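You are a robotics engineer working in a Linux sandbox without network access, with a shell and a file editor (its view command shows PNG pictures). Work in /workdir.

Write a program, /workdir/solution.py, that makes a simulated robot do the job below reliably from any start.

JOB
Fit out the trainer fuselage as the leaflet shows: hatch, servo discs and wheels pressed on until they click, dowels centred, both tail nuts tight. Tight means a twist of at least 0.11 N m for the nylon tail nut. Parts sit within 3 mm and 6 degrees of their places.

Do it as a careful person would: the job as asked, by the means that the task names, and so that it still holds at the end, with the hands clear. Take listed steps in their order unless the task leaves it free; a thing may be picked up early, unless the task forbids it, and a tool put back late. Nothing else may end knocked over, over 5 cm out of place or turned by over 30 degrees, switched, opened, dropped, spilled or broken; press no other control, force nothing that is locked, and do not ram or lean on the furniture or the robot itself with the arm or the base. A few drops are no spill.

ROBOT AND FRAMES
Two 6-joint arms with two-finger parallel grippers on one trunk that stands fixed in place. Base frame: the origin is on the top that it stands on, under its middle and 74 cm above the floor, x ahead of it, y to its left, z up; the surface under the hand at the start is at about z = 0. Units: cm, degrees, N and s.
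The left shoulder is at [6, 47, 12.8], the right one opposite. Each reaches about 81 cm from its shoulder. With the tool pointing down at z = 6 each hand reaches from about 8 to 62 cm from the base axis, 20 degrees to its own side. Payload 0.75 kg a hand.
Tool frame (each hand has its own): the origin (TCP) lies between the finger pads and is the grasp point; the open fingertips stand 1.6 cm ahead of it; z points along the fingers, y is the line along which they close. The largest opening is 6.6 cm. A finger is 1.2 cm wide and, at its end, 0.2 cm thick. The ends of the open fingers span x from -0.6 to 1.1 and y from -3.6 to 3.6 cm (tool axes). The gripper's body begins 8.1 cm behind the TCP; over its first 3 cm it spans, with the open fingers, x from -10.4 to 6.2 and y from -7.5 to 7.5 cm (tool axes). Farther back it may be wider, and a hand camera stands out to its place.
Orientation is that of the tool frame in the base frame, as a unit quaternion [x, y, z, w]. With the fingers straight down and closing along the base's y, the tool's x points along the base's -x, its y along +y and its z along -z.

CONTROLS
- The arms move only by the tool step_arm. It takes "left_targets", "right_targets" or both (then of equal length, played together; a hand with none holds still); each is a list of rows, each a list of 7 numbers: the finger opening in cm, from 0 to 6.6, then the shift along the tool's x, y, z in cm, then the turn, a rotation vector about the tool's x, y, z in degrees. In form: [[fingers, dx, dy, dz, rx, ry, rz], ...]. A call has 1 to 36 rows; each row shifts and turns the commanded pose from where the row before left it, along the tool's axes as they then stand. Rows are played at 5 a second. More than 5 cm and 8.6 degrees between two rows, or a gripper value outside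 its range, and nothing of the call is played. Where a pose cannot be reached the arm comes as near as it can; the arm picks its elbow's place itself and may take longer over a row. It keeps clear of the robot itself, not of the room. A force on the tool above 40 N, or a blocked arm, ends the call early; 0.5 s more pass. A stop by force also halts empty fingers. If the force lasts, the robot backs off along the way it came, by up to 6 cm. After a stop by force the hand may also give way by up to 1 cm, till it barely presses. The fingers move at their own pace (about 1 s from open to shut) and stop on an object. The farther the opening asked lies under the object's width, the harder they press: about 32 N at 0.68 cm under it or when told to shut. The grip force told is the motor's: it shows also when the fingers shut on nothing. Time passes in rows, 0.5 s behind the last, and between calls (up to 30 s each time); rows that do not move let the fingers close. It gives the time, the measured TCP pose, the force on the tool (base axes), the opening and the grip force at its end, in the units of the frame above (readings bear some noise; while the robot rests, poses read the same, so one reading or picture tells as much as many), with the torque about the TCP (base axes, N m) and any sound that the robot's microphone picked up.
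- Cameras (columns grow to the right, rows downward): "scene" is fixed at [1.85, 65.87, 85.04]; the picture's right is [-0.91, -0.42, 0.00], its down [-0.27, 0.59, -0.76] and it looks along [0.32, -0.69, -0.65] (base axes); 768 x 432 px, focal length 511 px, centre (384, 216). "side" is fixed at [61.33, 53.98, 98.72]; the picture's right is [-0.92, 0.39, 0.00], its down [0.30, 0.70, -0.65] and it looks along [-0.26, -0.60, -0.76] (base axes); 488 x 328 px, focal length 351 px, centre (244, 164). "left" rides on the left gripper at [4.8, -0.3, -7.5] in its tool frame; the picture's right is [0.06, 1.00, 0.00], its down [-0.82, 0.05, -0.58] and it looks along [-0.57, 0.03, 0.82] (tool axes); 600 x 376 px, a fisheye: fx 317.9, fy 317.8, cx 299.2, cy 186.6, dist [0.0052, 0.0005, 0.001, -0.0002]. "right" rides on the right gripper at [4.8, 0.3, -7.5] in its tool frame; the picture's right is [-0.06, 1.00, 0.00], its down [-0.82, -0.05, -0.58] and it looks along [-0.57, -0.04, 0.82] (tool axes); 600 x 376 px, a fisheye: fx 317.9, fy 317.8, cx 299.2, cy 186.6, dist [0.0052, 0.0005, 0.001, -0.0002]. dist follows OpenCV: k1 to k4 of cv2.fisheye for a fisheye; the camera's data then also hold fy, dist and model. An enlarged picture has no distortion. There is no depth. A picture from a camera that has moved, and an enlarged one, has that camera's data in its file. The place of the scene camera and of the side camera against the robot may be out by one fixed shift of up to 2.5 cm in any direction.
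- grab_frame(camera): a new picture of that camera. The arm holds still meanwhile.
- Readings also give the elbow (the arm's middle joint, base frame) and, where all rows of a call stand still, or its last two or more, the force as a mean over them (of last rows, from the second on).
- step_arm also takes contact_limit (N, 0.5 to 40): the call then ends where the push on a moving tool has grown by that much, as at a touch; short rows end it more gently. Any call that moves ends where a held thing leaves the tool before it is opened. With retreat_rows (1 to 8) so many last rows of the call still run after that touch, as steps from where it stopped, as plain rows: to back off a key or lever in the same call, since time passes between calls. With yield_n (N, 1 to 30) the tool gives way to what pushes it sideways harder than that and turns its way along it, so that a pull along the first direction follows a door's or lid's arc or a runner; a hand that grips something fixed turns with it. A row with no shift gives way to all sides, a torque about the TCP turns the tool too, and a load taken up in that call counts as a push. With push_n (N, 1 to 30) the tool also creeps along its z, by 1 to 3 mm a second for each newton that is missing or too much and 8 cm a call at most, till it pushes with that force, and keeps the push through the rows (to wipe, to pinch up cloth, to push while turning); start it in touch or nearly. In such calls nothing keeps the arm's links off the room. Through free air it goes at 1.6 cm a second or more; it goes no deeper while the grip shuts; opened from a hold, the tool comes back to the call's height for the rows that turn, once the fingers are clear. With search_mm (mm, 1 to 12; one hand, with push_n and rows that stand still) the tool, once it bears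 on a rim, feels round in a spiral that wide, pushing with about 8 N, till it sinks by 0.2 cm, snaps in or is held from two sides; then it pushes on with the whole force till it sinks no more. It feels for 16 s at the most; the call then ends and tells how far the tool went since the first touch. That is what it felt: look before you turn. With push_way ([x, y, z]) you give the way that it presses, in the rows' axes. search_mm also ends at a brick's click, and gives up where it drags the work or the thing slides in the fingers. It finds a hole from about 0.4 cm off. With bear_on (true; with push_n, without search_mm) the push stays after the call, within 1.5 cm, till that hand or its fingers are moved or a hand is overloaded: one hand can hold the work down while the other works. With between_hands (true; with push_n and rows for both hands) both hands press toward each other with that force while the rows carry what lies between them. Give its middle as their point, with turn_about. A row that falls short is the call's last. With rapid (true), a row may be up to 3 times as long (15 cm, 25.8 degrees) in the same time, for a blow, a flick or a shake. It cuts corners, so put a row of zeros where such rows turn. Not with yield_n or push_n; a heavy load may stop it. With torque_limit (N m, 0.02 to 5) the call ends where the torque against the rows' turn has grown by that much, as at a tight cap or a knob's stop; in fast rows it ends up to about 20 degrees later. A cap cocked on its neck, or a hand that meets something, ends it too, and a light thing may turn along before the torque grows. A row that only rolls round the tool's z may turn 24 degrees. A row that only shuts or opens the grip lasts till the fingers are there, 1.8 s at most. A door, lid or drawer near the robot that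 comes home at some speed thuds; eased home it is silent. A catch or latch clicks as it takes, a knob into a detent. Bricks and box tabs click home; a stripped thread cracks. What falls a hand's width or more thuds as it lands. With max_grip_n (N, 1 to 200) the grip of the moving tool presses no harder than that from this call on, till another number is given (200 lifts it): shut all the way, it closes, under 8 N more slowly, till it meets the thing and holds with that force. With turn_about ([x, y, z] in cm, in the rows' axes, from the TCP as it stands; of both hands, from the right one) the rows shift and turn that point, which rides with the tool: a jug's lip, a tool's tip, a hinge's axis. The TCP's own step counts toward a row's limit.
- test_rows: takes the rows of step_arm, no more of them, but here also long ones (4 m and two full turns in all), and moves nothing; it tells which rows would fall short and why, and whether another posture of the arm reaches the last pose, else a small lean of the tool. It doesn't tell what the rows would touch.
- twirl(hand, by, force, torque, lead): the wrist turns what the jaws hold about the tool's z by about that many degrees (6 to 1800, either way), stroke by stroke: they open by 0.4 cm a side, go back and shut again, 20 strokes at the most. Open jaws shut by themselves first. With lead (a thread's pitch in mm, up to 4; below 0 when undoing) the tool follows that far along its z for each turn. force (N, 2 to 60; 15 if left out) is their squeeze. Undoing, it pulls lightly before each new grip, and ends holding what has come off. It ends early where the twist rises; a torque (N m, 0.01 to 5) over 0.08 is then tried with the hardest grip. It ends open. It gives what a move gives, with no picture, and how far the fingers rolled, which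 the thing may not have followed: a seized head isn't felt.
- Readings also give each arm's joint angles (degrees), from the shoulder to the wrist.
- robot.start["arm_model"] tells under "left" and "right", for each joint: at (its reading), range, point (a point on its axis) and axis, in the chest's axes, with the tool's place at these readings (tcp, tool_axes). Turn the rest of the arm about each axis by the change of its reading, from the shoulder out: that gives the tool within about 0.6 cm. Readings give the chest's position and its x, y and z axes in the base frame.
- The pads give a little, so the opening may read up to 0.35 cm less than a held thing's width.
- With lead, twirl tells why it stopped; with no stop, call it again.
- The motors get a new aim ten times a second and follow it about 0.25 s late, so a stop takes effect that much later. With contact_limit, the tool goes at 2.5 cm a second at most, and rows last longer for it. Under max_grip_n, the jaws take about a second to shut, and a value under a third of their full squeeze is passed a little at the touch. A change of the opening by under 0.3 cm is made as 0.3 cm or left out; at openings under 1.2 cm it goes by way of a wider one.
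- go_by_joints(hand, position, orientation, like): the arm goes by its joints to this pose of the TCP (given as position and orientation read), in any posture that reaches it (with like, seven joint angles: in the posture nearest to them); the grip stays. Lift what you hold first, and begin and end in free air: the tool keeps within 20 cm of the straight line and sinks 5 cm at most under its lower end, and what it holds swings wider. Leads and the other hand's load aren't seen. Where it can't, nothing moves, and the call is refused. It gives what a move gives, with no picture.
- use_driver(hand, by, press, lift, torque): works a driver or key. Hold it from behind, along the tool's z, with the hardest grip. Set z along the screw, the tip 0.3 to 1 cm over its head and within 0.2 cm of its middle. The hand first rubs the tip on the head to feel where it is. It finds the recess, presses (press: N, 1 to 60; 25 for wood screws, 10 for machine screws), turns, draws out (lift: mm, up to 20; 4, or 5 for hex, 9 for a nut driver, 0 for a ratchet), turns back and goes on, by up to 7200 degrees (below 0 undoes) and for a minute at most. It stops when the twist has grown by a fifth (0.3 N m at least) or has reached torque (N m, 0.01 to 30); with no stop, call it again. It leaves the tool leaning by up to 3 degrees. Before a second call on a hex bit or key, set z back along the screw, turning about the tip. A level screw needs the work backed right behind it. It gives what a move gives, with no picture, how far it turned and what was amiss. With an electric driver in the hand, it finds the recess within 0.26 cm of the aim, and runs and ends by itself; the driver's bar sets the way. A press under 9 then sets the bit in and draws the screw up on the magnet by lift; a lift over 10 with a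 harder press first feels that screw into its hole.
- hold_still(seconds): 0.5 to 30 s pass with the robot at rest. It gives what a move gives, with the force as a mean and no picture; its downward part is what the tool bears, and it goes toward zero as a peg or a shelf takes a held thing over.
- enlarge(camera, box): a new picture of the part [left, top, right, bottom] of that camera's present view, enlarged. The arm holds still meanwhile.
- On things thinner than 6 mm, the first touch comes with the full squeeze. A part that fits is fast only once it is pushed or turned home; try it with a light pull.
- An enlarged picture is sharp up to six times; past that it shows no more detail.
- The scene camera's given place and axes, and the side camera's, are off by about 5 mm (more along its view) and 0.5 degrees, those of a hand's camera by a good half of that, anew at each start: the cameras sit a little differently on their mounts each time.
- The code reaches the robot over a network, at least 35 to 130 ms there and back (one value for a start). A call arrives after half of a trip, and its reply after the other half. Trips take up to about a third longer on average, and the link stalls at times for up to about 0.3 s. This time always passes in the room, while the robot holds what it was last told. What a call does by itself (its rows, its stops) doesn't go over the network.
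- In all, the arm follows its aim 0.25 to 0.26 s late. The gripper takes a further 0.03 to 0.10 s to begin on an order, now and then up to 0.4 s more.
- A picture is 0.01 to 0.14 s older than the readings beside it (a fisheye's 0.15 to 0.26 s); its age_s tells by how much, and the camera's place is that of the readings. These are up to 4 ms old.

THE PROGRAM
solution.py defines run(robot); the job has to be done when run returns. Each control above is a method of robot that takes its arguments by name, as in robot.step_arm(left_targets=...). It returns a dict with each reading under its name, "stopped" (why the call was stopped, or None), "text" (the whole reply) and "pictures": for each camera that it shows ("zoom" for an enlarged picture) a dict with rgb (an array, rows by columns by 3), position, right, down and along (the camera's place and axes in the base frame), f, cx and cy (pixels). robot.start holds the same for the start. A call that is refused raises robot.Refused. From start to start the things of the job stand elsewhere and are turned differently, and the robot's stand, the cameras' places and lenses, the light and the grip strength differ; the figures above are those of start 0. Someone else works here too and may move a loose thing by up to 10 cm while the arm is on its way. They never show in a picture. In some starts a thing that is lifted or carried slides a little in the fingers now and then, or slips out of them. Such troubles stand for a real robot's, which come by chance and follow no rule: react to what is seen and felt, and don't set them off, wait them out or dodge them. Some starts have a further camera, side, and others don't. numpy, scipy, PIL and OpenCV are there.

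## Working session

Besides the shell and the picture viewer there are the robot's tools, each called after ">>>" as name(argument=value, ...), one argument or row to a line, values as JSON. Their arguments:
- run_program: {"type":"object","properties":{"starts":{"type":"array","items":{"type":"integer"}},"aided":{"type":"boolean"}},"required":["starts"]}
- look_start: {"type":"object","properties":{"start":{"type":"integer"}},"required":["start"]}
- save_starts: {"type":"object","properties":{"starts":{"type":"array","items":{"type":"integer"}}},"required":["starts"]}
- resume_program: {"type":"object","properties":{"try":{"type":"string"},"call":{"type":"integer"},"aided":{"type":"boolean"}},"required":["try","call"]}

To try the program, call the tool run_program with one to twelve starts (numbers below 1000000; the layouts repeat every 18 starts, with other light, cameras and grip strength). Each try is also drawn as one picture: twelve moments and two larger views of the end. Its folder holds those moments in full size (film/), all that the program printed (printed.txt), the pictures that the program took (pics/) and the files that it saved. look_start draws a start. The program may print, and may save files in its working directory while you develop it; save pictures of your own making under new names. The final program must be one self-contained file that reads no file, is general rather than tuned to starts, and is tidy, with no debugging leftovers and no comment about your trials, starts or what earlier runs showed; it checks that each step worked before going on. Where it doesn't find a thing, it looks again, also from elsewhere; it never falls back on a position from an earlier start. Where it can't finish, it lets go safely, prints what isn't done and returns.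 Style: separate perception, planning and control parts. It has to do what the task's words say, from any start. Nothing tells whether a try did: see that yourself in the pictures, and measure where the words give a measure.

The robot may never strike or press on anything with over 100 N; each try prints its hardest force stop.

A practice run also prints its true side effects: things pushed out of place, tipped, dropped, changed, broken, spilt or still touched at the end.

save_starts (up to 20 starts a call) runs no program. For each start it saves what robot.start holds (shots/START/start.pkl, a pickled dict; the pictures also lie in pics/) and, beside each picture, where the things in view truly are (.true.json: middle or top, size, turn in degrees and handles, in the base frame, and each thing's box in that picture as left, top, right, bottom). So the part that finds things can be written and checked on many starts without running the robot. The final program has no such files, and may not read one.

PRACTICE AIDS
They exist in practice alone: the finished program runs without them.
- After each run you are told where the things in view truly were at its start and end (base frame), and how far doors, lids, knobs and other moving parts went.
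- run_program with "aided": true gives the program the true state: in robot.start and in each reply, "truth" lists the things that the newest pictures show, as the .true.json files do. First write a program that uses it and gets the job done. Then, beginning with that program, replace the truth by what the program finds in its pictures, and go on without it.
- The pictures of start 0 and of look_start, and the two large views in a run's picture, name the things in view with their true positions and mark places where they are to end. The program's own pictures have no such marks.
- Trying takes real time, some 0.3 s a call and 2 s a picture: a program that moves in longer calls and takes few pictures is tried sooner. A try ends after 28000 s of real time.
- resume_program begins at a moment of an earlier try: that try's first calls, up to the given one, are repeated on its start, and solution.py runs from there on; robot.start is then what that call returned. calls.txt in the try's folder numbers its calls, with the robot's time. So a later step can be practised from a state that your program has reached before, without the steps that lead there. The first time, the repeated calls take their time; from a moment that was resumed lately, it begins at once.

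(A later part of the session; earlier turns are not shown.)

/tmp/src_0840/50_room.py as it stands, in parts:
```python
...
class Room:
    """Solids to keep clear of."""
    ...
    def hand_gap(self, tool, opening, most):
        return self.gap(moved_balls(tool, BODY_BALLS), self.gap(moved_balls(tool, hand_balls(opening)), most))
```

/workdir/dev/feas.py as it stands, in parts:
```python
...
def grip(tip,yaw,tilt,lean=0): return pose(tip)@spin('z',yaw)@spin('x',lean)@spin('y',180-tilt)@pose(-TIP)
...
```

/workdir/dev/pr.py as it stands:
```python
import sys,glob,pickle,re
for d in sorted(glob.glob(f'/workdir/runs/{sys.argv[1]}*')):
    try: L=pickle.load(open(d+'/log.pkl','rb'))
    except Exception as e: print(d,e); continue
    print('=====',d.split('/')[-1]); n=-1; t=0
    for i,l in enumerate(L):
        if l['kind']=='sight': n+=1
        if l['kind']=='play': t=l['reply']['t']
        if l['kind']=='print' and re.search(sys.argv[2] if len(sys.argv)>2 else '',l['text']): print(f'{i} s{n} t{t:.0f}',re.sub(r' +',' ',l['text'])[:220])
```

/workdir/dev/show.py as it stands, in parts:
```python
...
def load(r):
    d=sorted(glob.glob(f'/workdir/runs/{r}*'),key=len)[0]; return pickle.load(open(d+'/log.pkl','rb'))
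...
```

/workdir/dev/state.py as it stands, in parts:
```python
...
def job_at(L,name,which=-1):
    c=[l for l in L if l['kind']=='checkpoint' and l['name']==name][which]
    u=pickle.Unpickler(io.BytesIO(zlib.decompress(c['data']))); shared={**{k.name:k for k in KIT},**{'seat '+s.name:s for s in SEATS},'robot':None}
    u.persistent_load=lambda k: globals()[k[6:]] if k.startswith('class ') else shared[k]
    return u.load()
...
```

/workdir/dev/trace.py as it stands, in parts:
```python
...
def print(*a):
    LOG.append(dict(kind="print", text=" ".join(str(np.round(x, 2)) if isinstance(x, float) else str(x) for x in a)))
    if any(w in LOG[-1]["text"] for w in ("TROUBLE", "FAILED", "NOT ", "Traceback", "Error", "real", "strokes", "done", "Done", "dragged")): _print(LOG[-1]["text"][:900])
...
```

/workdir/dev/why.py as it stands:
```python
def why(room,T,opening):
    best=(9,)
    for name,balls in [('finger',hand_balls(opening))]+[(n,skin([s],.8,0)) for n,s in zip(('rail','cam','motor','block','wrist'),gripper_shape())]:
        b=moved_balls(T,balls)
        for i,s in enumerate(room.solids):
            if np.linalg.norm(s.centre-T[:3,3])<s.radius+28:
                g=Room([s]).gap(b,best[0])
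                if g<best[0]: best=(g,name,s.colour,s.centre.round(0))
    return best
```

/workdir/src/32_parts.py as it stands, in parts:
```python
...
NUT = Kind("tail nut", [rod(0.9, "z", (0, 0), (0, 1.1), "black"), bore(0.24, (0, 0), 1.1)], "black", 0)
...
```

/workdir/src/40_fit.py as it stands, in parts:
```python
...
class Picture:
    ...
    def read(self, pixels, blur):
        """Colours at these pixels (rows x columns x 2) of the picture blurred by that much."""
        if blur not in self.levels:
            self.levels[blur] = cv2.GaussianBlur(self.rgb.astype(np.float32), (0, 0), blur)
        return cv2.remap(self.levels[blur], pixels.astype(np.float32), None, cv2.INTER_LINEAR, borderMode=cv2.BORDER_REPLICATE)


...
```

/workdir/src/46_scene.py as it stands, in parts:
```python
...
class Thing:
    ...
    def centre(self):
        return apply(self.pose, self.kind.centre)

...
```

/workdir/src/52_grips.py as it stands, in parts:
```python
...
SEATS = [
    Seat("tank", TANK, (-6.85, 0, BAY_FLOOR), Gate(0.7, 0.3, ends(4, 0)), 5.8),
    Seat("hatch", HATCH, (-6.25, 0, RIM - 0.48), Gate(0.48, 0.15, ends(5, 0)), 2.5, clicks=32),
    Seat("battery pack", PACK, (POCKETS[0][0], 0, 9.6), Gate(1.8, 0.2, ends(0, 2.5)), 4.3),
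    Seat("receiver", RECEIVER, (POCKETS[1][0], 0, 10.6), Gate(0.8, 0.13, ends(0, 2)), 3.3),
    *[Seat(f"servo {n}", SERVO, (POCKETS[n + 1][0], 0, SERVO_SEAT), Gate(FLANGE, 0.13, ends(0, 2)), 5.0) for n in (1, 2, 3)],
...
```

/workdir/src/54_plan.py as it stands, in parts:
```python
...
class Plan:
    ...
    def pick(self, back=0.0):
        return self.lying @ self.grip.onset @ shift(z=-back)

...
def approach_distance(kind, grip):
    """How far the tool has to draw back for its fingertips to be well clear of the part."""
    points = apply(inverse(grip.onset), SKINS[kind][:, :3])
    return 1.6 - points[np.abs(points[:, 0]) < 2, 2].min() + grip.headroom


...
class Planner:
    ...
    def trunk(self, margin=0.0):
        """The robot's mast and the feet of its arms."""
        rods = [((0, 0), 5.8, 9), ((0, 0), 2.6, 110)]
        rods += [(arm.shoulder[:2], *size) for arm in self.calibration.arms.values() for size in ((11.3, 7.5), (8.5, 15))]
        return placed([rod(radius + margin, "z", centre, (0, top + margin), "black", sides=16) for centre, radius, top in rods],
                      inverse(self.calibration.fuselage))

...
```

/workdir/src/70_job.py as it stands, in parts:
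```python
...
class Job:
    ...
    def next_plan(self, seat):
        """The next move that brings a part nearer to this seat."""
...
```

```bash
cd /workdir && cat dev/state.py && cat dev/trace.py dev/full.py && ls runs/033_start19
```

```text
exec(open('/workdir/dev/show.py').read().split("if __name__")[0])
exec(open('/workdir/dev/why.py').read())
import io,zlib
def job_at(L,name,which=-1):
    c=[l for l in L if l['kind']=='checkpoint' and l['name']==name][which]
    u=pickle.Unpickler(io.BytesIO(zlib.decompress(c['data']))); shared={**{k.name:k for k in KIT},**{'seat '+s.name:s for s in SEATS},'robot':None}
    u.persistent_load=lambda k: globals()[k[6:]] if k.startswith('class ') else shared[k]
    return u.load()
def tilt(T): return np.degrees(np.arccos(-T[2,2]))


# ---------------------------------------------------------------- development trace
import pickle, time, traceback
np.set_printoptions(precision=2, suppress=True, linewidth=220)
LOG = []
def _wrap(cls, name, after):
    inner = getattr(cls, name)
    def outer(self, *a, **k):
        r = inner(self, *a, **k)
        after(self, r, *a, **k)
        return r
    setattr(cls, name, outer)
def _caller(n=3):
    return "/".join(f.name for f in traceback.extract_stack()[-n - 6:-2] if f.name not in ("outer", "<lambda>", "_caller", "<module>"))
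_hand_play = Hand.play
def _play(h, poses, **k):
    try: _hand_play(h, poses, **k)
    finally:
        LOG.append(dict(kind="play", by=_caller(), side=h.side, n=len(poses), options=k, joints=h.joints, aim=h.arm.solve(poses[-1] if poses else h.command), ways=h.ways.copy(),
                    tool=h.tool, fingers=h.fingers, reply={a: b for a, b in h.reply.items() if a != "pictures"}))
Hand.play = _play
def _homed(h, r, goal, way, before, *a, **k):
    LOG.append(dict(kind="homed", miss=h.miss(pose(-before * way) @ goal, (0.3, 0, 1.6)), t=h.reply["t"]))
_wrap(Hand, "creep", _homed)
_sight_init = Sight.__init__
def _init(self, cal, side, data, opening):
    _sight_init(self, cal, side, data, opening)
    self.number = sum(l["kind"] == "sight" for l in LOG)
    LOG.append(dict(kind="sight", by=_caller(), side=side, number=self.number, data={**data, "rgb": cv2.imencode(".png", data["rgb"])[1]}, opening=opening,
                    state=cal.state.copy(), covariance=cal.covariance.copy(), camera=self.camera, truth=list(TRUTH)))
Sight.__init__ = _init
_fit = fit
def fit(pictures, solids, guess, covariance, others=(), count=450):
    r = _fit(pictures, solids, guess, covariance, others, count)
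    by = _caller()
    if "candidates" not in by and "notice" not in by:
        name = next((k.name for k in [FUSELAGE, *KIT] if k.solids is solids), "fingers")
        LOG.append(dict(kind="fit", by=by, name=name, guess=guess, prior=covariance, pose=r.pose, covariance=r.covariance, quality=r.quality, count=r.count,
                        surprise=r.surprise, sight=sum(l["kind"] == "sight" for l in LOG) - 1))
    return r
_print = print
def print(*a):
    LOG.append(dict(kind="print", text=" ".join(str(np.round(x, 2)) if isinstance(x, float) else str(x) for x in a)))
    if any(w in LOG[-1]["text"] for w in ("TROUBLE", "FAILED", "NOT ", "Traceback", "Error", "real", "strokes", "done", "Done", "dragged")): _print(LOG[-1]["text"][:900])
import io, base64, zlib
CALLS = [0]
class Counted:
    def __init__(self, robot): self.robot, self.start, self.Refused = robot, robot.start, robot.Refused
    def __getattr__(self, name):
        def call(**k):
            CALLS[0] += 1
            r = getattr(self.robot, name)(**k)
            if name not in ("step_arm", "enlarge", "go_by_joints"):
                LOG.append(dict(kind="call", name=name, args=k, reply={a: b for a, b in r.items() if a != "pictures"}))
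            if r.get("truth"): TRUTH[:] = r["truth"]
            return r
        return call
TRUTH = []
def _shared():
    return {**{k.name: k for k in KIT}, **{"seat " + s.name: s for s in SEATS}}
def checkpoint(job, name):
    out = io.BytesIO(); p = pickle.Pickler(out); ids = {id(v): k for k, v in _shared().items()}; ids[id(job.robot)] = "robot"
    p.persistent_id = lambda o: ids.get(id(o)) or ("class " + o.__name__ if isinstance(o, type) and globals().get(o.__name__) is o and o.__module__ == __name__ else None)
    replies = {h: h.reply for h in job.hands.values()}
    for h in replies: h.reply = {a: b for a, b in h.reply.items() if a != "pictures"}
    p.dump(job)
    LOG.append(dict(kind="checkpoint", name=name, call=CALLS[0], data=zlib.compress(out.getvalue())))
def restore(robot, data=None):
    u = pickle.Unpickler(io.BytesIO(zlib.decompress(data or base64.b64decode(CHECKPOINT)))); shared = {**_shared(), "robot": robot}
    u.persistent_load = lambda k: globals()[k[6:]] if k.startswith("class ") else shared[k]
    return u.load()
_fit_part = Job.fit_part
def _checked(job, seat):
    checkpoint(job, seat.name)
    return _fit_part(job, seat)
Job.fit_part = _checked
_run = run
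def run(robot):
    began = time.time()
    import threading, ctypes
    me, done = threading.get_ident(), threading.Event()
    def watchdog():
        last, since = None, time.time()
        while not done.wait(5):
            if CALLS[0] != last: last, since = CALLS[0], time.time()
            if time.time() - began > globals().get("TIME_LIMIT", 900) or time.time() - since > 300:
                ctypes.pythonapi.PyThreadState_SetAsyncExc(ctypes.c_ulong(me), ctypes.py_object(TimeoutError))
    threading.Thread(target=watchdog, daemon=True).start()
    CALLS[0] = globals().get("FIRST_CALL", 0)
    try:
        globals().get("experiment", _run)(Counted(robot))
    except Exception:
        print(traceback.format_exc()[-700:])
    done.set()
    print("real", round(time.time() - began), "cpu", round(time.process_time()))
    pickle.dump(LOG, open("log.pkl", "wb"))
_hand_send = Hand.send
def _send(h, joints):
    before = h.joints.copy()
    try: _hand_send(h, joints)
    finally: LOG.append(dict(kind="send", by=_caller(), side=h.side, aim=joints, before=before, joints=h.joints.copy(), ways=h.ways.copy(), bias=h.bias.copy(), lag=h.lag(joints, h.ways), tool=h.tool, t=h.reply["t"], force=h.reply[h.side + "_force"]))
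Hand.send = _send
TIME_LIMIT = 4200
calls.txt
film
film.png
log.pkl
pics
printed.txt
solution.py
```

```bash
cd /workdir && cat src/52_grips.py src/54_plan.py
```

```text
# ======================================================================================================
# PLANNING: how parts are held and where they go
# ======================================================================================================
MAX_OPENING, NUT_OPENING = 6.6, 2.7


class Grip:
    """A pose of the tool in a part's frame. The fingertips go `depth` past the point; they close along the part's y
    turned by `yaw`, and the tool is tilted about that line. `cost` tells how much less sure the hold is.
    With a `skew` the open fingers come at the part that many degrees off, and swing it round as they shut.
    The hand needs room for its fingertips to stop `headroom` clear of the part."""

    def __init__(self, point, yaw, tilt, width, depth=0.0, cost=0.0, skew=0, headroom=2.5):
        self.tool, self.onset = (pose(point) @ spin("z", yaw + turn) @ spin("y", 180 - tilt) @ shift(-0.3, 0, depth - 1.6)
                                 for turn in (0, skew))
        self.width, self.headroom, self.cost = width, headroom, cost + (tilt / 45) ** 2 + (skew / 20) ** 2 + 3 * (2.5 - headroom)
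        self.open, self.loose = min(MAX_OPENING, width + 1.6 + abs(skew) / 9), min(MAX_OPENING, max(width + 0.7, 1.3))

    def squared(self, hold):
        """The pads square a part up as they shut: it stays off its due pose only along them and about the line between them."""
        twist = pose_twist(inverse(PADS) @ hold @ self.onset @ PADS) * [1, 0, 1, 0, 1, 0]
        return PADS @ twist_pose(twist) @ inverse(PADS) @ inverse(self.tool)


def upright_grips(point, yaw, width, steepest=45, cost=0.0, skew=0):
    """Grips from above, either way round, with the lowest corner of the fingertips at the point's height."""
    return [Grip(point + 0.5 * abs(np.sin(np.radians(tilt))) * UP, yaw + turn, tilt, width, 0, cost, skew)
            for turn in (0, 180) for tilt in np.arange(-steepest, steepest + 1, 7.5)]


def tailplane_grips():
    """Across the chord, near either tip."""
    return [Grip((x, side * y, 0.3), yaw, tilt, width, depth, cost + 0.75 - depth)
            for x, y, width, cost in ((-0.62, 9.5, 5.95, 0), (-0.75, 11, 5.7, 0.5)) for side in (1, -1) for yaw in (90, 270)
            for tilt in (-30, -15, 0, 15, 30) for depth in (0.75, 0.15)]


def fin_grips():
    """By its faces, at one of three heights; or, with less of a hold, by an end of its foot."""
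    faces = [(-0.5, 4, 0, 0), (-1.8, 7.5, 0.5, 0), *((-2, 9.3, 1, skew) for skew in (0, -22, 22, -40, 40))]
    return ([grip for x, z, cost, skew in faces for grip in upright_grips((x, 0, z), 0, FIN_THICKNESS, 60, cost, skew)]
            + [Grip((0, side * 3.3, 0.3), 90 + turn, side * way * tilt, 4.0, 0, 4)
               for side in (1, -1) for turn, way in ((0, -1), (180, 1)) for tilt in (22.5, 30, 37.5, 45, 52.5)])


def nut_grip(tilt, headroom=2.5):
    """The lowest corner of the fingertips stays just above the nut's foot, and passes it the more the tool leans."""
    sine, cosine = np.sin(np.radians(tilt)), np.cos(np.radians(tilt))
    return Grip((0.5 * sine * abs(sine), 0, 0.75), 0, tilt, 1.8, (0.52 - 0.5 * abs(sine)) / cosine, headroom=headroom)


GRIPS = {
    TANK: upright_grips((0, 0, 2.4), 0, 4.0),
    HATCH: upright_grips((0, 0, 1.15), 0, 1.6) + upright_grips((0, 0, 1.15), 90, 3.4, 37.5, 0.3),
    PACK: upright_grips((0, 0, 1.9), 90, 3.0),
    RECEIVER: upright_grips((0, 0, 1.0), 90, 2.8),
    SERVO: upright_grips((0, 0, 2.75), 90, 2.0),
    DISC: upright_grips((0, 0, 0.15), 0, 2.4, 30),
    DOWEL: [Grip((0, 5.2, 0), 270, tilt, 0.6, 0.5) for tilt in range(0, 61, 10)],
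    TAILPLANE: tailplane_grips(),
    FIN: fin_grips(),
    NUT: [nut_grip(tilt, headroom) for headroom in (2.5, 1.1) for tilt in range(-60, 61, 5)],
    WHEEL: [Grip((0, 0, 0), 90, tilt, 2 * WHEEL_RADIUS, 0.2) for tilt in (-16, -8, *range(0, 13, 2), 16)]
    + [Grip((0, 0, 0), 0, 0, 2 * WHEEL_HALF_WIDTH, -0.5)],
}
GRIPS = {kind: [grip for grip in grips if Room(kind.solids).gap(moved_balls(grip.tool, BODY_BALLS), 1) > 0.4]
         for kind, grips in GRIPS.items()}
POKES = [grip for yaw in range(0, 180, 15) for z, cost in ((-0.25, 0), (0.15, 1)) for grip in upright_grips((0, 0, z), yaw, 0, 45, cost)]


def likenesses(kind):
    """The turns of a round part after which it is as it was."""
    if kind in (DOWEL, WHEEL):
        return np.array([spin("z", flip) @ spin("y", roll) for flip in (0, 180) for roll in range(-72, 73, 3 if kind is WHEEL else 72)])
    return np.array([spin("z", turn) for turn in range(0, 360, 360 if kind.period else 15)])


class Gate:
    """A narrow place that a part enters when it is `before` short of its seat. It finds its way in if its `points`
    come within `capture` of their places."""

    def __init__(self, before, capture, points=((0, 0, 0),)):
        self.before, self.capture, self.points = before, capture, np.array(points, float)


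class Seat:
    """A part's place. It is in the open from `clear` before it, goes in along `way` through a gate, and may have to be
    pressed, with up to `clicks` newtons, till it clicks. It is let go `short` of its place, give or take `play`."""

    def __init__(self, name, kind, position, gate, clear, way=-UP, clicks=0, short=0.0, play=0.3):
        self.name, self.kind, self.pose, self.way = name, kind, pose(position), np.array(way, float)
        self.gate, self.depth, self.clear, self.clicks, self.short, self.play = gate, gate.before, clear, clicks, short, play

    @classmethod
    def spot(cls, kind, where):
        """A place to put a part down for a while."""
        seat = cls("spot", kind, (0, 0, 0), Gate(0, 0.4), 2.5)
        seat.pose = where
        return seat

    def before(self, distance):
        return pose(-distance * self.way)

    def shortfall(self, where):
        """How far a part at this pose has yet to go along the way, and how far it is off to the side."""
        apart = apply(self.pose, self.kind.centre) - apply(where, self.kind.centre)
        return apart @ self.way, np.linalg.norm(np.cross(apart, self.way))

    def holds(self, where):
        """Whether a part at this pose is at least partly in."""
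        short, aside = self.shortfall(where)
        return -1 - self.depth < short < self.depth - 0.2 and aside < 0.35


def ends(x, y):
    return (x, y, 0), (-x, -y, 0)


SERVO_SEAT = TRAY - FLANGE
SEATS = [
    Seat("tank", TANK, (-6.85, 0, BAY_FLOOR), Gate(0.7, 0.3, ends(4, 0)), 5.8),
    Seat("hatch", HATCH, (-6.25, 0, RIM - 0.48), Gate(0.48, 0.15, ends(5, 0)), 2.5, clicks=32),
    Seat("battery pack", PACK, (POCKETS[0][0], 0, 9.6), Gate(1.8, 0.2, ends(0, 2.5)), 4.3),
    Seat("receiver", RECEIVER, (POCKETS[1][0], 0, 10.6), Gate(0.8, 0.13, ends(0, 2)), 3.3),
    *[Seat(f"servo {n}", SERVO, (POCKETS[n + 1][0], 0, SERVO_SEAT), Gate(FLANGE, 0.13, ends(0, 2)), 5.0) for n in (1, 2, 3)],
    *[Seat(f"servo disc {n}", DISC, (POCKETS[n + 1][0], SHAFT_Y, SERVO_SEAT + 3.8), Gate(0.4, 0.1), 2.0, clicks=29)
      for n in (1, 2, 3)],
    *[Seat(f"{name} dowel", DOWEL, (x, 0, DOWEL_HEIGHT), Gate(DOWEL_HALF_LENGTH + 4, 0.11, [DOWEL_TIP]), 11.5, (0, -1, 0), play=0.14)
      for name, x in zip(("front", "rear"), DOWEL_HOLES)],
    Seat("tailplane", TAILPLANE, (STUD_X, 0, TAIL_SEAT), Gate(STUD_TOP - TAIL_SEAT, 0.13, ends(0, STUD_Y)), 3.8, play=0.4),
    Seat("fin", FIN, (STUD_X, 0, TAIL_SEAT + 0.6), Gate(STUD_TOP - TAIL_SEAT - 0.6, 0.13, ends(0, STUD_Y)), 3.2, play=0.5),
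    *[Seat(f"{name} tail nut", NUT, (STUD_X, side * STUD_Y, TAIL_SEAT + 1), Gate(STUD_TOP - TAIL_SEAT - 1, 0.11), 2.8, short=0.35)
      for name, side in zip(SIDES, (1, -1))],
    *[Seat(f"{name} wheel", WHEEL, (AXLE_X, side * (COLLAR_Y + WHEEL_HALF_WIDTH), AXLE_Z),
           Gate(AXLE_END - COLLAR_Y, 0.13, [(0, -side * WHEEL_HALF_WIDTH, 0)]), 2.5, (0, -side, 0), clicks=32)
      for name, side in (("right", -1), ("left", 1))],
]
HOLES, AXLES = ([seat for seat in SEATS if seat.kind is kind] for kind in (DOWEL, WHEEL))


class Aims:
    """Small offsets at which a gate may truly lie; each try that fails makes those near it less likely."""

    def __init__(self, seat, count=300):
        self.way, self.gate = seat.way, seat.gate
        self.points = apply(seat.before(seat.depth) @ seat.pose, seat.gate.points)
        centre, spread = self.points.mean(0), np.r_[0.11 * (1 - np.abs(seat.way)), np.radians(0.9) * seat.way * (len(self.points) > 1)]
        twists = np.vstack([np.zeros(6), RANDOM.normal(size=(count, 6)) * spread])
        self.offsets = [pose(centre) @ twist_pose(twist) @ pose(-centre) for twist in twists]
        self.places, self.chances = np.array([apply(offset, self.points) for offset in self.offsets]), np.ones(count + 1)

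    def reach(self, places):
        apart = np.linalg.norm(np.cross(self.places - places[..., None, :, :], self.way), axis=-1).max(-1)
        return 1 / (1 + (apart / self.gate.capture) ** 4)

    def best(self):
        return self.offsets[np.argmax(self.reach(self.places) @ self.chances) if self.chances.min() < 1 else 0]

    def rule_out(self, offset):
        self.chances *= 1 - 0.85 * self.reach(apply(offset, self.points))


# ======================================================================================================
# PLANNING: grasps, views and routes
# ======================================================================================================
PARKED = {"left": np.array([0, -28, 104, 0, 100, 0.0]), "right": np.array([15, -28, 104, 0, 100, 0.0])}
SKINS = {kind: skin(kind.solids, 0.4 + kind.radius / 15) for kind in KIT}


class Trouble(Exception):
    """Something did not go as planned."""


class Stopped(Trouble):
    """The robot ended a move early."""


class OutOfReach(Trouble):
    def __init__(self):
        super().__init__("out of reach")


class Plan:
    """A hand and a grip, with the poses that the part is deemed to have where it lies and where it goes."""

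    def __init__(self, cost, side, grip, thing, lying, seat, seated):
        self.cost, self.side, self.grip = cost, side, grip
        self.thing, self.lying, self.seat, self.seated = thing, lying, seat, seated

    def pick(self, back=0.0):
        return self.lying @ self.grip.onset @ shift(z=-back)

    def put(self):
        return self.seated @ self.grip.tool


def approach_distance(kind, grip):
    """How far the tool has to draw back for its fingertips to be well clear of the part."""
    points = apply(inverse(grip.onset), SKINS[kind][:, :3])
    return 1.6 - points[np.abs(points[:, 0]) < 2, 2].min() + grip.headroom


def touching_distance(room, tool, balls, way):
    """How far back along a way a tool has to be for it only just to touch something."""
    back = 4.0
    for step in 2 * 0.5 ** np.arange(8):
        back += step if room.gap(moved_balls(pose(-back * way) @ tool, balls), 0.1) <= 0 else -step
    return back


class Planner:
    def __init__(self, calibration, scene):
        self.calibration, self.scene, self.setbacks = calibration, scene, []

    def trunk(self, margin=0.0):
        """The robot's mast and the feet of its arms."""
        rods = [((0, 0), 5.8, 9), ((0, 0), 2.6, 110)]
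        rods += [(arm.shoulder[:2], *size) for arm in self.calibration.arms.values() for size in ((11.3, 7.5), (8.5, 15))]
        return placed([rod(radius + margin, "z", centre, (0, top + margin), "black", sides=16) for centre, radius, top in rods],
                      inverse(self.calibration.fuselage))

    def room(self, without=None, table=0.0, stands=True):
        """Everything in the way; the table may be deemed lower."""
        return Room(placed(BENCH[:1], shift(z=table)) + BENCH[1:] + FUSELAGE.solids + self.scene.solids(without, stands) + self.trunk())

    def slack(self, side, tools):
        """Degrees left to the joints' limits; the elbow's nearness to the end wall counts as such a limit."""
        arm, joints = self.calibration.arms[side], self.calibration.joints(side, tools)
        way, raised = np.radians(joints[..., 0] - heading(self.calibration.fuselage)), np.radians(joints[..., 1])
        reach = np.minimum(*[(30 * np.sin(raised) + ahead * np.cos(raised)) * np.cos(way) for ahead in (0, 6)])
        room = apply(inverse(self.calibration.fuselage), arm.shoulder)[0] + reach - 2 * np.abs(np.sin(way)) - 4.2 - END_WALL
        return np.fmin(arm.slack(joints), 3 + 8 * (room - 0.3))

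    def costs(self, room, stations, openings, least):
        """For each hand the cost of each row of tool poses, by their nearness to joint limits, things and setbacks."""
        slack = {side: self.slack(side, stations).min(-1) for side in SIDES}
        tightness, trunk = np.full(len(stations), np.inf), Room(self.trunk(1.5))
        for index in np.nonzero(np.maximum(*slack.values()) > 3)[0]:
            gap = 1.0
            for tool in stations[index]:
                gap = room.hand_gap(tool, openings[index], gap) if gap > least else gap
            if gap > least:
                tightness[index] = 3 * (1 - gap) ** 3 + 6 * trunk.hand_gap(stations[index, 0], openings[index], 0) ** 2
        costs = {side: tightness + np.where(s > 3, (np.maximum(28 - s, 0) / 11) ** 2, np.inf) for side, s in slack.items()}
        for side, tool in self.setbacks:
            costs[side] += 3 * np.exp(-np.sum(((stations[:, 0] - tool) * [2, 2, 2, 0.25]) ** 2, axis=(1, 2)))
        return costs

    def grip_costs(self, kind, where, room, stations, opening, least):
        """For each hand and grip, the cost and the best of the poses that the part may be deemed to have."""
        poses, grips = where @ likenesses(kind), GRIPS[kind]
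        tools = np.array([stations(like, grip) for grip in grips for like in poses])
        costs = self.costs(room, tools, np.repeat([opening(grip) for grip in grips], len(poses)), least)
        steep = np.degrees(np.arccos(np.clip(-tools[:, 0, 2, 2], -1, 1))) / 90
        costs = {side: (cost + steep ** 2).reshape(len(grips), -1) for side, cost in costs.items()}
        return {side: (cost.min(1), poses[cost.argmin(1)]) for side, cost in costs.items()}

    def pick_costs(self, thing, where):
        backs = {grip: approach_distance(thing.kind, grip) for grip in GRIPS[thing.kind]}
        stations = lambda like, grip: [*(like @ grip.onset @ shift(z=-back) for back in (0, 1.5, backs[grip])),
                                       shift(z=1.6 * grip.headroom - 1) @ like @ grip.onset]
        return self.grip_costs(thing.kind, where, self.room(thing, table=-0.8), stations, lambda grip: grip.open, 0.1)

    def seat_costs(self, seat):
        if seat in AXLES:
            entry = lambda like, grip: [seat.before(seat.depth) @ like @ grip.tool]
            costs = self.grip_costs(WHEEL, seat.pose, self.room(), entry, lambda grip: grip.width, -0.6)
            hub_free = [grip.width > WHEEL_RADIUS for grip in GRIPS[WHEEL]]
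            return {side: (np.where(hub_free, cost, np.inf), poses) for side, (cost, poses) in costs.items()}
        stations = lambda like, grip: [*(seat.before(before) @ like @ grip.tool for before in (seat.short, seat.depth, seat.clear)),
                                       seat.before(seat.short) @ like @ grip.tool @ shift(z=-2.5)]
        return self.grip_costs(seat.kind, seat.pose, self.room(table=-0.8), stations, lambda grip: grip.loose, -0.12)

    @staticmethod
    def join(thing, picks, seat, seats):
        """The best way to take a thing to a seat with one grip."""
        plans = [Plan(picks[side][0][n] + seats[side][0][n] + grip.cost, side, grip, thing, picks[side][1][n], seat, seats[side][1][n])
                 for side in SIDES for n, grip in enumerate(GRIPS[thing.kind])]
        return min(plans, key=lambda plan: plan.cost)

    def choose(self, things, seat):
        """The best plan for one of these things; it may take the thing to another spot for a new grip first."""
        seats, picks = self.seat_costs(seat), {thing: self.pick_costs(thing, thing.pose) for thing in things}
        best = min((self.join(thing, picks[thing], seat, seats) for thing in things), key=lambda plan: plan.cost)
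        if best.cost > 9:
            thing = min(things, key=lambda t: min(cost.min() for cost, _ in picks[t].values()))
            best = self.relay(thing, seat, best.cost - 3) or best
        return best if np.isfinite(best.cost) else None

    def relay(self, thing, seat, least=np.inf):
        """A plan to move a thing to a spot from which it is easily taken to its seat."""
        picks, seats, best = self.pick_costs(thing, thing.pose), self.seat_costs(seat), None
        enough = 2.5 + sum(min(cost.min() for cost, _ in costs.values()) for costs in (picks, seats))
        for spot in self.free_spots(thing, 30):
            first = self.join(thing, picks, spot, self.seat_costs(spot))
            if first.cost < least:
                total = first.cost + self.join(thing, self.pick_costs(thing, spot.pose), seat, seats).cost
                if total < least:
                    best, least = first, total
            if least < enough:
                break
        return best

    def covered(self, seat):
        """The loose things that will be hard to get at once a seat above them is filled."""
        roof = Room(placed(seat.kind.solids, shift(z=-seat.pose[2, 3]) @ seat.pose))
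        return [thing for thing in self.scene.loose
                if thing.kind is not seat.kind and roof.gap(moved_balls(thing.pose, SKINS[thing.kind]), 6) < 6]

    def free_spots(self, thing, count):
        """Places on the table or, for a thing that comes on a stand, those that others like it have left."""
        if thing.kind.stand:
            return [Seat.spot(thing.kind, trace.pose) for trace in self.scene.traces
                    if trace.kind is thing.kind and not any(trace.overlaps(other) for other in self.scene.loose)]
        room, spots = self.room(thing, table=-9), []
        for number, (x, y, turn) in enumerate(RANDOM.uniform((-35, 11, -70), (10, 32, 70), (20 * count, 3))):
            spot, gap = Seat.spot(thing.kind, shift(x, y) @ spin("z", turn)), 3 if number < 10 * count else 1.5
            if len(spots) < count and room.gap(moved_balls(spot.pose, SKINS[thing.kind]), gap) >= gap:
                spots.append(spot)
        return spots

    def nudge(self, thing, seat):
        """How the right hand's shut fingertips can swing one end of the tailplane a step round on its stand, to where there
        is room to grip it: their first and last poses, and the pose that the tailplane is then due to have."""
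        seats, room, plate, stands = self.seat_costs(seat), self.room(thing), Room(thing.solids()), Room(self.scene.stands)
        swung = lambda end, distance: (thing.pose @ shift(y=-end * RIB_Y) @ spin("z", -end * np.degrees(distance / (RIB_Y + 10)))
                                       @ shift(y=end * RIB_Y))
        steady = lambda where: all(stands.gap(moved_balls(where, np.array([[x, 0, -1.65, 0]])), 1) < 0 for x in (-1.5, 0.8))
        options = [(self.join(thing, self.pick_costs(thing, swung(end, distance)), seat, seats).cost + 0.5 * abs(distance), end, distance)
                   for end in (1, -1) for distance in (-3.6, -2.6, -1.6, 1.6, 2.6, 3.6, 4.6) if steady(swung(end, distance))]
        for cost, end, distance in sorted(options):
            way, step, stations = np.sign(distance) * thing.pose[:3, 0], min(abs(distance), 2.2), []
            for poke in POKES:
                tool = thing.pose @ shift(y=10 * end) @ poke.tool
                touch = pose(-touching_distance(plate, tool, hand_balls(0), way) * way) @ tool
                stations.append([pose(move) @ touch for move in (-0.35 * way, step * way + 0.15 * UP, 3 * UP - 0.35 * way)])
            costs = self.costs(room, np.array(stations), np.zeros(len(POKES)), 0.2)["right"] + [poke.cost for poke in POKES]
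            if np.isfinite(cost + costs.min()):
                return *stations[costs.argmin()][:2], swung(end, np.sign(distance) * step)
        raise Trouble("it lies where no hand can get at it")

    def swings(self, nut, seat):
        """Clockwise strokes that there is room for round a nut, the best first: the hand, its tool poses, and which of
        these is best to come in by."""
        room, found = self.room(nut), []
        for side, grip in itertools.product(SIDES, map(nut_grip, range(-60, 61, 5))):
            tools = np.array([shift(z=0.1) @ seat.pose @ spin("z", -yaw) @ grip.tool for yaw in range(0, 360, 5)])
            joints = self.calibration.joints(side, tools)
            smooth = np.abs(joints - np.roll(joints, 1, 0)).max(1) < 14
            free = [fine and room.hand_gap(tool, NUT_OPENING, 0.3) > 0.2 for tool, fine in zip(tools, smooth & (self.slack(side, tools) > 4))]
            counts = [min(np.argmin(np.roll(free, -first)), 25) for first in range(len(tools))]
            if max(counts) > 4:
                found.append((max(counts) - 3 * grip.cost, side, np.roll(tools, -np.argmax(counts), 0)[:max(counts)]))
        for _, side, tools in sorted(found, key=lambda option: -option[0]):
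            slacks = self.slack(side, tools @ shift(z=-2.5))
            yield side, tools, np.argmax([min(slack / 20, room.hand_gap(tool, NUT_OPENING, 1)) for tool, slack in zip(tools, slacks)])

    def margin(self, room, side, tool, opening):
        """How far the hand is from things or, by a like measure, from the arm's limits."""
        reach = min(0.55, (self.slack(side, tool) + 8) / 45)
        return room.gap(moved_balls(tool, FINE_BODY_BALLS), room.gap(moved_balls(tool, hand_balls(opening, FINE_FINGER_BALLS)), reach))

    def poise(self, room, side, tool, point, opening, like, spread):
        """Turns a tool about one of its points, no more than is needed to give it room. The search begins with turns
        of about `spread` degrees from the pose `like`."""
        leaning = lambda turn: tool @ pose(point) @ pose(turn=turn_matrix(np.radians(turn))) @ pose(-point)
        cost = lambda turn: np.sum((turn / (60, 50, 40)) ** 2) - self.margin(room, side, leaning(turn), opening)
        turns = np.degrees(turn_vector(inverse(tool) @ like)) + spread * RANDOM.normal(size=(8 * spread ** 2, 3))
        turn = min(turns, key=cost)
        for size in (2, -1):
            simplex = turn + size * np.vstack([np.zeros(3), turn_matrix(RANDOM.normal(size=3))])
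            turn = minimize(cost, turn, method="Nelder-Mead", options=dict(initial_simplex=simplex, xatol=0.15, fatol=0.01)).x
        return leaning(turn)

    def view(self, point, distance, sides=SIDES):
        """A hand and a tool pose whose camera looks down on a point."""
        room, options = self.room(), []
        for side in sides:
            outward = point - apply(inverse(self.calibration.fuselage), self.calibration.arms[side].shoulder)
            for yaw, tilt, share in itertools.product((0, -45, 45, -90, 90), range(-10, 51, 10), (1, 0.8)):
                turn = spin("z", np.degrees(np.arctan2(outward[1], outward[0])) + yaw) @ spin("y", 180 - tilt)
                tool = pose(point) @ turn @ shift(-4.8, 0, 7.5 - share * distance)
                slack = self.slack(side, tool)
                if slack > 5:
                    options.append(((tilt / 30) ** 2 + abs(yaw) / 90 + 4 * (1 - share) + 5 / slack, side, tool))
        for _, side, tool in sorted(options, key=lambda option: option[0]):
            if self.gap(room, side, self.calibration.joints(side, tool), hand_balls(MAX_OPENING), 2.5) >= 2.5:
                return side, tool
        raise Trouble("no view of that place")

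    def gap(self, room, side, joints, balls, most):
        links = self.calibration.links(side, joints)
        most = room.gap(moved_balls(links[-1], balls), most)
        return room.gap(arm_balls(links), room.gap(moved_balls(links[-1], BODY_BALLS), most))

    def freest(self, room, side, start, ways, balls):
        """The first of these ways from pose to pose that takes the hand no nearer to things, or else the best of them."""
        now, ranks = min(self.gap(room, side, self.calibration.joints(side, start), balls, 1) - 0.1, 0.6), []
        for way in ways:
            poses = [blend(first, last, share) for first, last in zip([start, *way], way) for share in (0.25, 0.5, 0.75, 1)]
            path = self.calibration.joints(side, np.array(poses))
            if self.calibration.arms[side].slack(path).min() > -4:
                ranks.append((min(self.gap(room, side, joints, balls, now) for joints in path), way))
                if ranks[-1][0] >= now:
                    return way
        return max(ranks, key=lambda rank: rank[0], default=(0, [start]))[1]

    def lift(self, side, tool, balls, thing):
        """Straight up or, from under something, a little way up and then out to a side."""
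        ways = [[(0, 0, 3.5)], [(0, 0, 2.5)], [(0, 0, 1.5)]]
        ways[2:2] = [[(0, 0, 0.7), (x, y, 0.8), (x, y, 3)] for x, y, _ in circling(UP, np.repeat([1.5, 3], 8), 45)]
        return self.freest(self.room(thing, -9, False), side, tool, [[pose(move) @ tool for move in way] for way in ways], balls)

    def withdrawal(self, side, tool, balls, distance):
        ways = [[goal] for share in (1, 0.6, 0.3) for goal in (tool @ shift(z=-share * distance), shift(z=share * distance) @ tool)]
        return self.freest(self.room(), side, tool, ways, balls)

    def route(self, side, start, goal, balls, without=None):
        """Joint readings from start to goal by a few corners; the margin to things grows from both ends."""
        room, arm = self.room(without), self.calibration.arms[side]
        ends = [(joints, self.gap(room, side, joints, balls, 3)) for joints in (start, goal)]

        def free(first, last, margin):
            count = int(arm.sweep(first, last) / 1.2) + 2
            for joints in np.linspace(first, last, count)[np.argsort(np.arange(count) * 0.618 % 1)]:
                wanted = min(margin, *(gap - 0.15 + 0.08 * margin * arm.sweep(joints, end) for end, gap in ends))
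                if self.gap(room, side, joints, balls, wanted) < wanted - 1e-6:
                    return False
            return True

        def branches(path, margin):
            end = path[-1]
            moves = [np.array([0, -lift, fold * lift, 0, (1 - fold) * lift * level, 0])
                     for lift in (5, 10, 17, 25, 35) for fold, level in ((0, 0), (0.5, 0), (0, 1))]
            moves += list(RANDOM.normal((0, -12, 0, 0, 0, 0), (9, 8, 12, 8, 12, 12), (70, 6)) * np.linspace(1, 0.2, 70)[:, None])
            found = (path + [end + move] for move in moves
                     if arm.slack(end + move) > min(3, arm.slack(end)) and free(end, end + move, margin))
            return list(itertools.islice(found, 12))

        trees = [[start]], [[goal]]
        for margin, afresh in ((2.5, True), (1.5, True), (0.8, True), (0.3, True), (0.3, False), (0.3, False)):
            if afresh and free(start, goal, margin):
                return [start, goal]
            trees = [tree[:1] + [longer for path in (tree[:1] if afresh else tree[-3:]) for longer in branches(path, margin)]
                     for tree in trees]
            pairs = sorted(itertools.product(*trees), key=lambda p: sum(map(arm.sweep, p[0] + p[1][::-1], p[0][1:] + p[1][::-1])))
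            for first, last in pairs[::1 + len(pairs) // 300]:
                if free(first[-1], last[-1], margin):
                    return first + last[::-1]
        raise Trouble("no free route")
```

```bash
cd /workdir && cat dev/show.py | head -40; python dev/pr.py 031_start19 'nut' | cut -c1-200 | tail -30
```

```text
exec(open('/workdir/dev/common.py').read())
KN={k.name:k for k in [FUSELAGE,*KIT]}
def load(r):
    d=sorted(glob.glob(f'/workdir/runs/{r}*'),key=len)[0]; return pickle.load(open(d+'/log.pkl','rb'))
def pic(L,n):
    s=[l for l in L if l['kind']=='sight'][n]; return Picture({**s['data'],'rgb':cv2.imdecode(s['data']['rgb'],1)})
def overlay(L,n,gamma=0.8):
    p=pic(L,n); s=[l for l in L if l['kind']=='sight'][n]; img=(255*(p.rgb/255.)**gamma).astype(np.uint8)
    for l in L:
        if l['kind']=='fit' and l['sight']==n:
            sol=KN[l['name']].solids if l['name'] in KN else finger_shape(s['opening'])
            img=draw(p,placed(sol,l['pose']),img=img,count=300,col=(255,0,255) if l['name']!='fuselage' else (0,255,0))
    img=np.ascontiguousarray(img[::-1,::-1]); cv2.putText(img,str(n),(5,20),0,.7,(255,255,0),2); return img
def text(L,a=0,b=9999):
    for i,l in enumerate(L):
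        if not a<=i<b: continue
        by='/'.join(l.get('by','').split('/')[-3:])
        if l['kind']=='play':
            r=l['reply']; s=l['side']; T=l['tool']
            print(i,f"t{r['t']} {s[0]} {by} n{l['n']}",l['options'] or '','tip',apply(T,[.3,0,1.6]),'lag',l['joints']-l['aim'],''.join('-+'[int(w>0)] for w in l['ways']),'F',np.array(r[s+'_force']),f"o{r[s+'_gripper_width']}",r['stopped'] or '',r.get('heard') or '')
        elif l['kind']=='fit':
            d=inverse(l['guess'])@l['pose']; c=KN[l['name']].centre if l['name'] in KN and l['name']!='fuselage' else inverse(l['guess'])[:3,:]@[0,0,12,1]
            print(i,f"  fit s{l['sight']} {l['name']} q{l['quality']:.2f} n{l['count']} s{l['surprise']:.1f} d",apply(d,c)-c,np.degrees(turn_vector(d)))
        elif l['kind']=='send': print(i,f"t{l['t']} send",'cmd',(l['aim']-l['lag'])[:3],'aim',l['aim'][:3],'err',l['joints']-l['aim'],''.join('-+'[int(w>0)] for w in l['ways']),'bias',l['bias'][:3],'tip',apply(l['tool'],[.3,0,1.6]))
        elif l['kind']=='checkpoint': print(i,'==',l['name'],'call',l['call'])
        elif l['kind']=='call': print(i,l['name'],l['args'],l['reply']['text'][:l['reply']['text'].find('t: ')][:400],l['reply'].get('heard'))
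        elif l['kind']=='homed': print(i,'  homed',l['miss'])
        elif l['kind']=='print': print(i,'>>',l['text'][:200])
if __name__=='__main__':
    L=load(sys.argv[1])
    if len(sys.argv)>2 and sys.argv[2]=='p': 
        ns=list(map(int,sys.argv[3:])); sheet([overlay(L,n) for n in ns],'/workdir/v/a.png',3 if len(ns)!=4 else 2,1 if len(ns)<=6 else .8,rot=False)
    else: text(L,*map(int,sys.argv[2:]))
1417 s154 t1030 tail nut grip miss [-0.08 -0. 0.01] width -0.19 tilt 5.9 right 26.2
1439 s157 t1038 left tail nut try 0 miss [-0.02 -0.02 -0.17]
1446 s158 t1044 left tail nut short 0.41 
1452 s159 t1047 left tail nut seen 0.91 short, aside 0.34 0.1 angle 0.52
1542 s161 t1262 left tail nut strokes done, seen 0.88 [ 0.09 -0.05 0.11]
1556 s162 t1272 right tail nut TROUBLE out of reach at [-58.94 17.91 0.51] from [-58.94 17.91 0.51]
1560 s163 t1282 right tail nut NOT SEATED
1562 s163 t1290 right tail nut TROUBLE out of reach at [-59.06 17.96 0.54] from [-59.06 17.96 0.54]
1567 s164 t1297 right tail nut NOT SEATED
1569 s164 t1306 right tail nut TROUBLE out of reach at [-59.06 18. 0.54] from [-59.06 18. 0.54]
1574 s165 t1313 right tail nut NOT SEATED
1576 s165 t1321 right tail nut TROUBLE out of reach at [-59.07 17.99 0.54] from [-59.07 17.99 0.54]
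1581 s166 t1327 right tail nut NOT SEATED
1594 s167 t1337 right tail nut TROUBLE out of reach at [-58.98 17.92 0.53] from [-58.98 17.92 0.53]
1598 s168 t1346 right tail nut NOT SEATED
1600 s168 t1354 right tail nut TROUBLE out of reach at [-59.07 17.98 0.54] from [-59.07 17.98 0.54]
1605 s169 t1361 right tail nut NOT SEATED
1607 s169 t1370 right tail nut TROUBLE out of reach at [-59.05 17.98 0.55] from [-59.05 17.98 0.55]
1612 s170 t1378 right tail nut NOT SEATED
1614 s170 t1387 right tail nut TROUBLE out of reach at [-59.09 18. 0.55] from [-59.09 18. 0.55]
1619 s171 t1394 right tail nut NOT SEATED
1621 s171 t1404 right tail nut TROUBLE out of reach at [-59.07 18.02 0.54] from [-59.07 18.02 0.54]
1626 s172 t1413 right tail nut NOT SEATED
1628 s172 t1423 right tail nut TROUBLE out of reach at [-59.06 18.01 0.55] from [-59.06 18.01 0.55]
1633 s173 t1430 right tail nut NOT SEATED
1635 s173 t1438 right tail nut TROUBLE out of reach at [-59.05 18.02 0.55] from [-59.05 18.02 0.55]
1640 s174 t1445 right tail nut NOT SEATED
1642 s174 t1453 right tail nut TROUBLE out of reach at [-59.05 18.01 0.54] from [-59.05 18.01 0.54]
1647 s175 t1461 right tail nut NOT SEATED
1648 s175 t1461 Stopped at the right tail nut: it would not go into its place. Not done: right tail nut, right wheel, left wheel.
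```

```bash
cd /workdir && cat > dev/t1.py <<'EOF'
exec(open('/workdir/dev/state.py').read())
import time
L=load('031_start19')
for name in ('tailplane','fin','left tail nut','right tail nut'):
    job=job_at(L,name,0)
    print(name,[ (t.kind.name,t.centre.round(1)) for t in job.scene.loose if t.kind is NUT], [l['call'] for l in L if l['kind']=='checkpoint' and l['name']==name])
P=job.planner
for k in range(8):
    t0=time.time()
    plan=job.next_plan(SEATS[15])
    if plan is None: print(None); break
    T=plan.pick(); back=approach_distance(NUT,plan.grip)
    tr=Room(P.trunk())
    print(k,plan.side,plan.seat.name,round(plan.cost,2),'headroom',plan.grip.headroom,'z',T[:3,2].round(2),'x',T[:3,0].round(2),'trunk gap',[round(tr.hand_gap(plan.pick(b),plan.grip.open,5),2) for b in (0,back)],round(time.time()-t0,1))
    P.setbacks.append((plan.side,plan.pick()))
EOF
python dev/t1.py
```

```text
tailplane [('tail nut', array([-60.6,  21.1,   0.5])), ('tail nut', array([-49.6,  18.6,   0.5]))] [558]
fin [('tail nut', array([-60.6,  21.1,   0.5])), ('tail nut', array([-49.6,  18.6,   0.5]))] [613]
left tail nut [('tail nut', array([-60.6,  21.1,   0.5])), ('tail nut', array([-49.6,  18.6,   0.5]))] [662]
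right tail nut [('tail nut', array([-59.1,  18. ,   0.5]))] [786]
0 right right tail nut 6.81 headroom 1.1 z [ 0.32  0.56 -0.77] x [0.38 0.66 0.64] trunk gap [np.float64(3.35), np.float64(4.84)] 1.3
1 right right tail nut 9.81 headroom 1.1 z [ 0.32  0.56 -0.77] x [0.38 0.66 0.64] trunk gap [np.float64(3.35), np.float64(4.84)] 46.8
2 right right tail nut 12.44 headroom 1.1 z [ 0.41  0.41 -0.82] x [-0.58 -0.58 -0.57] trunk gap [np.float64(3.11), np.float64(4.31)] 46.8
3 right right tail nut 12.81 headroom 1.1 z [ 0.32  0.56 -0.77] x [0.38 0.66 0.64] trunk gap [np.float64(3.35), np.float64(4.84)] 45.9
4 right right tail nut 12.83 headroom 1.1 z [ 0.41  0.11 -0.91] x [-0.88 -0.23 -0.42] trunk gap [np.float64(0.9), np.float64(1.61)] 3.7
5 right right tail nut 15.72 headroom 1.1 z [ 0.41  0.41 -0.82] x [-0.58 -0.58 -0.57] trunk gap [np.float64(3.11), np.float64(4.31)] 47.5
6 right right tail nut 15.81 headroom 1.1 z [ 0.32  0.56 -0.77] x [0.38 0.66 0.64] trunk gap [np.float64(3.35), np.float64(4.84)] 44.1
7 right right tail nut 16.1 headroom 1.1 z [ 0.41  0.11 -0.91] x [-0.88 -0.23 -0.42] trunk gap [np.float64(0.9), np.float64(1.61)] 4.4
```

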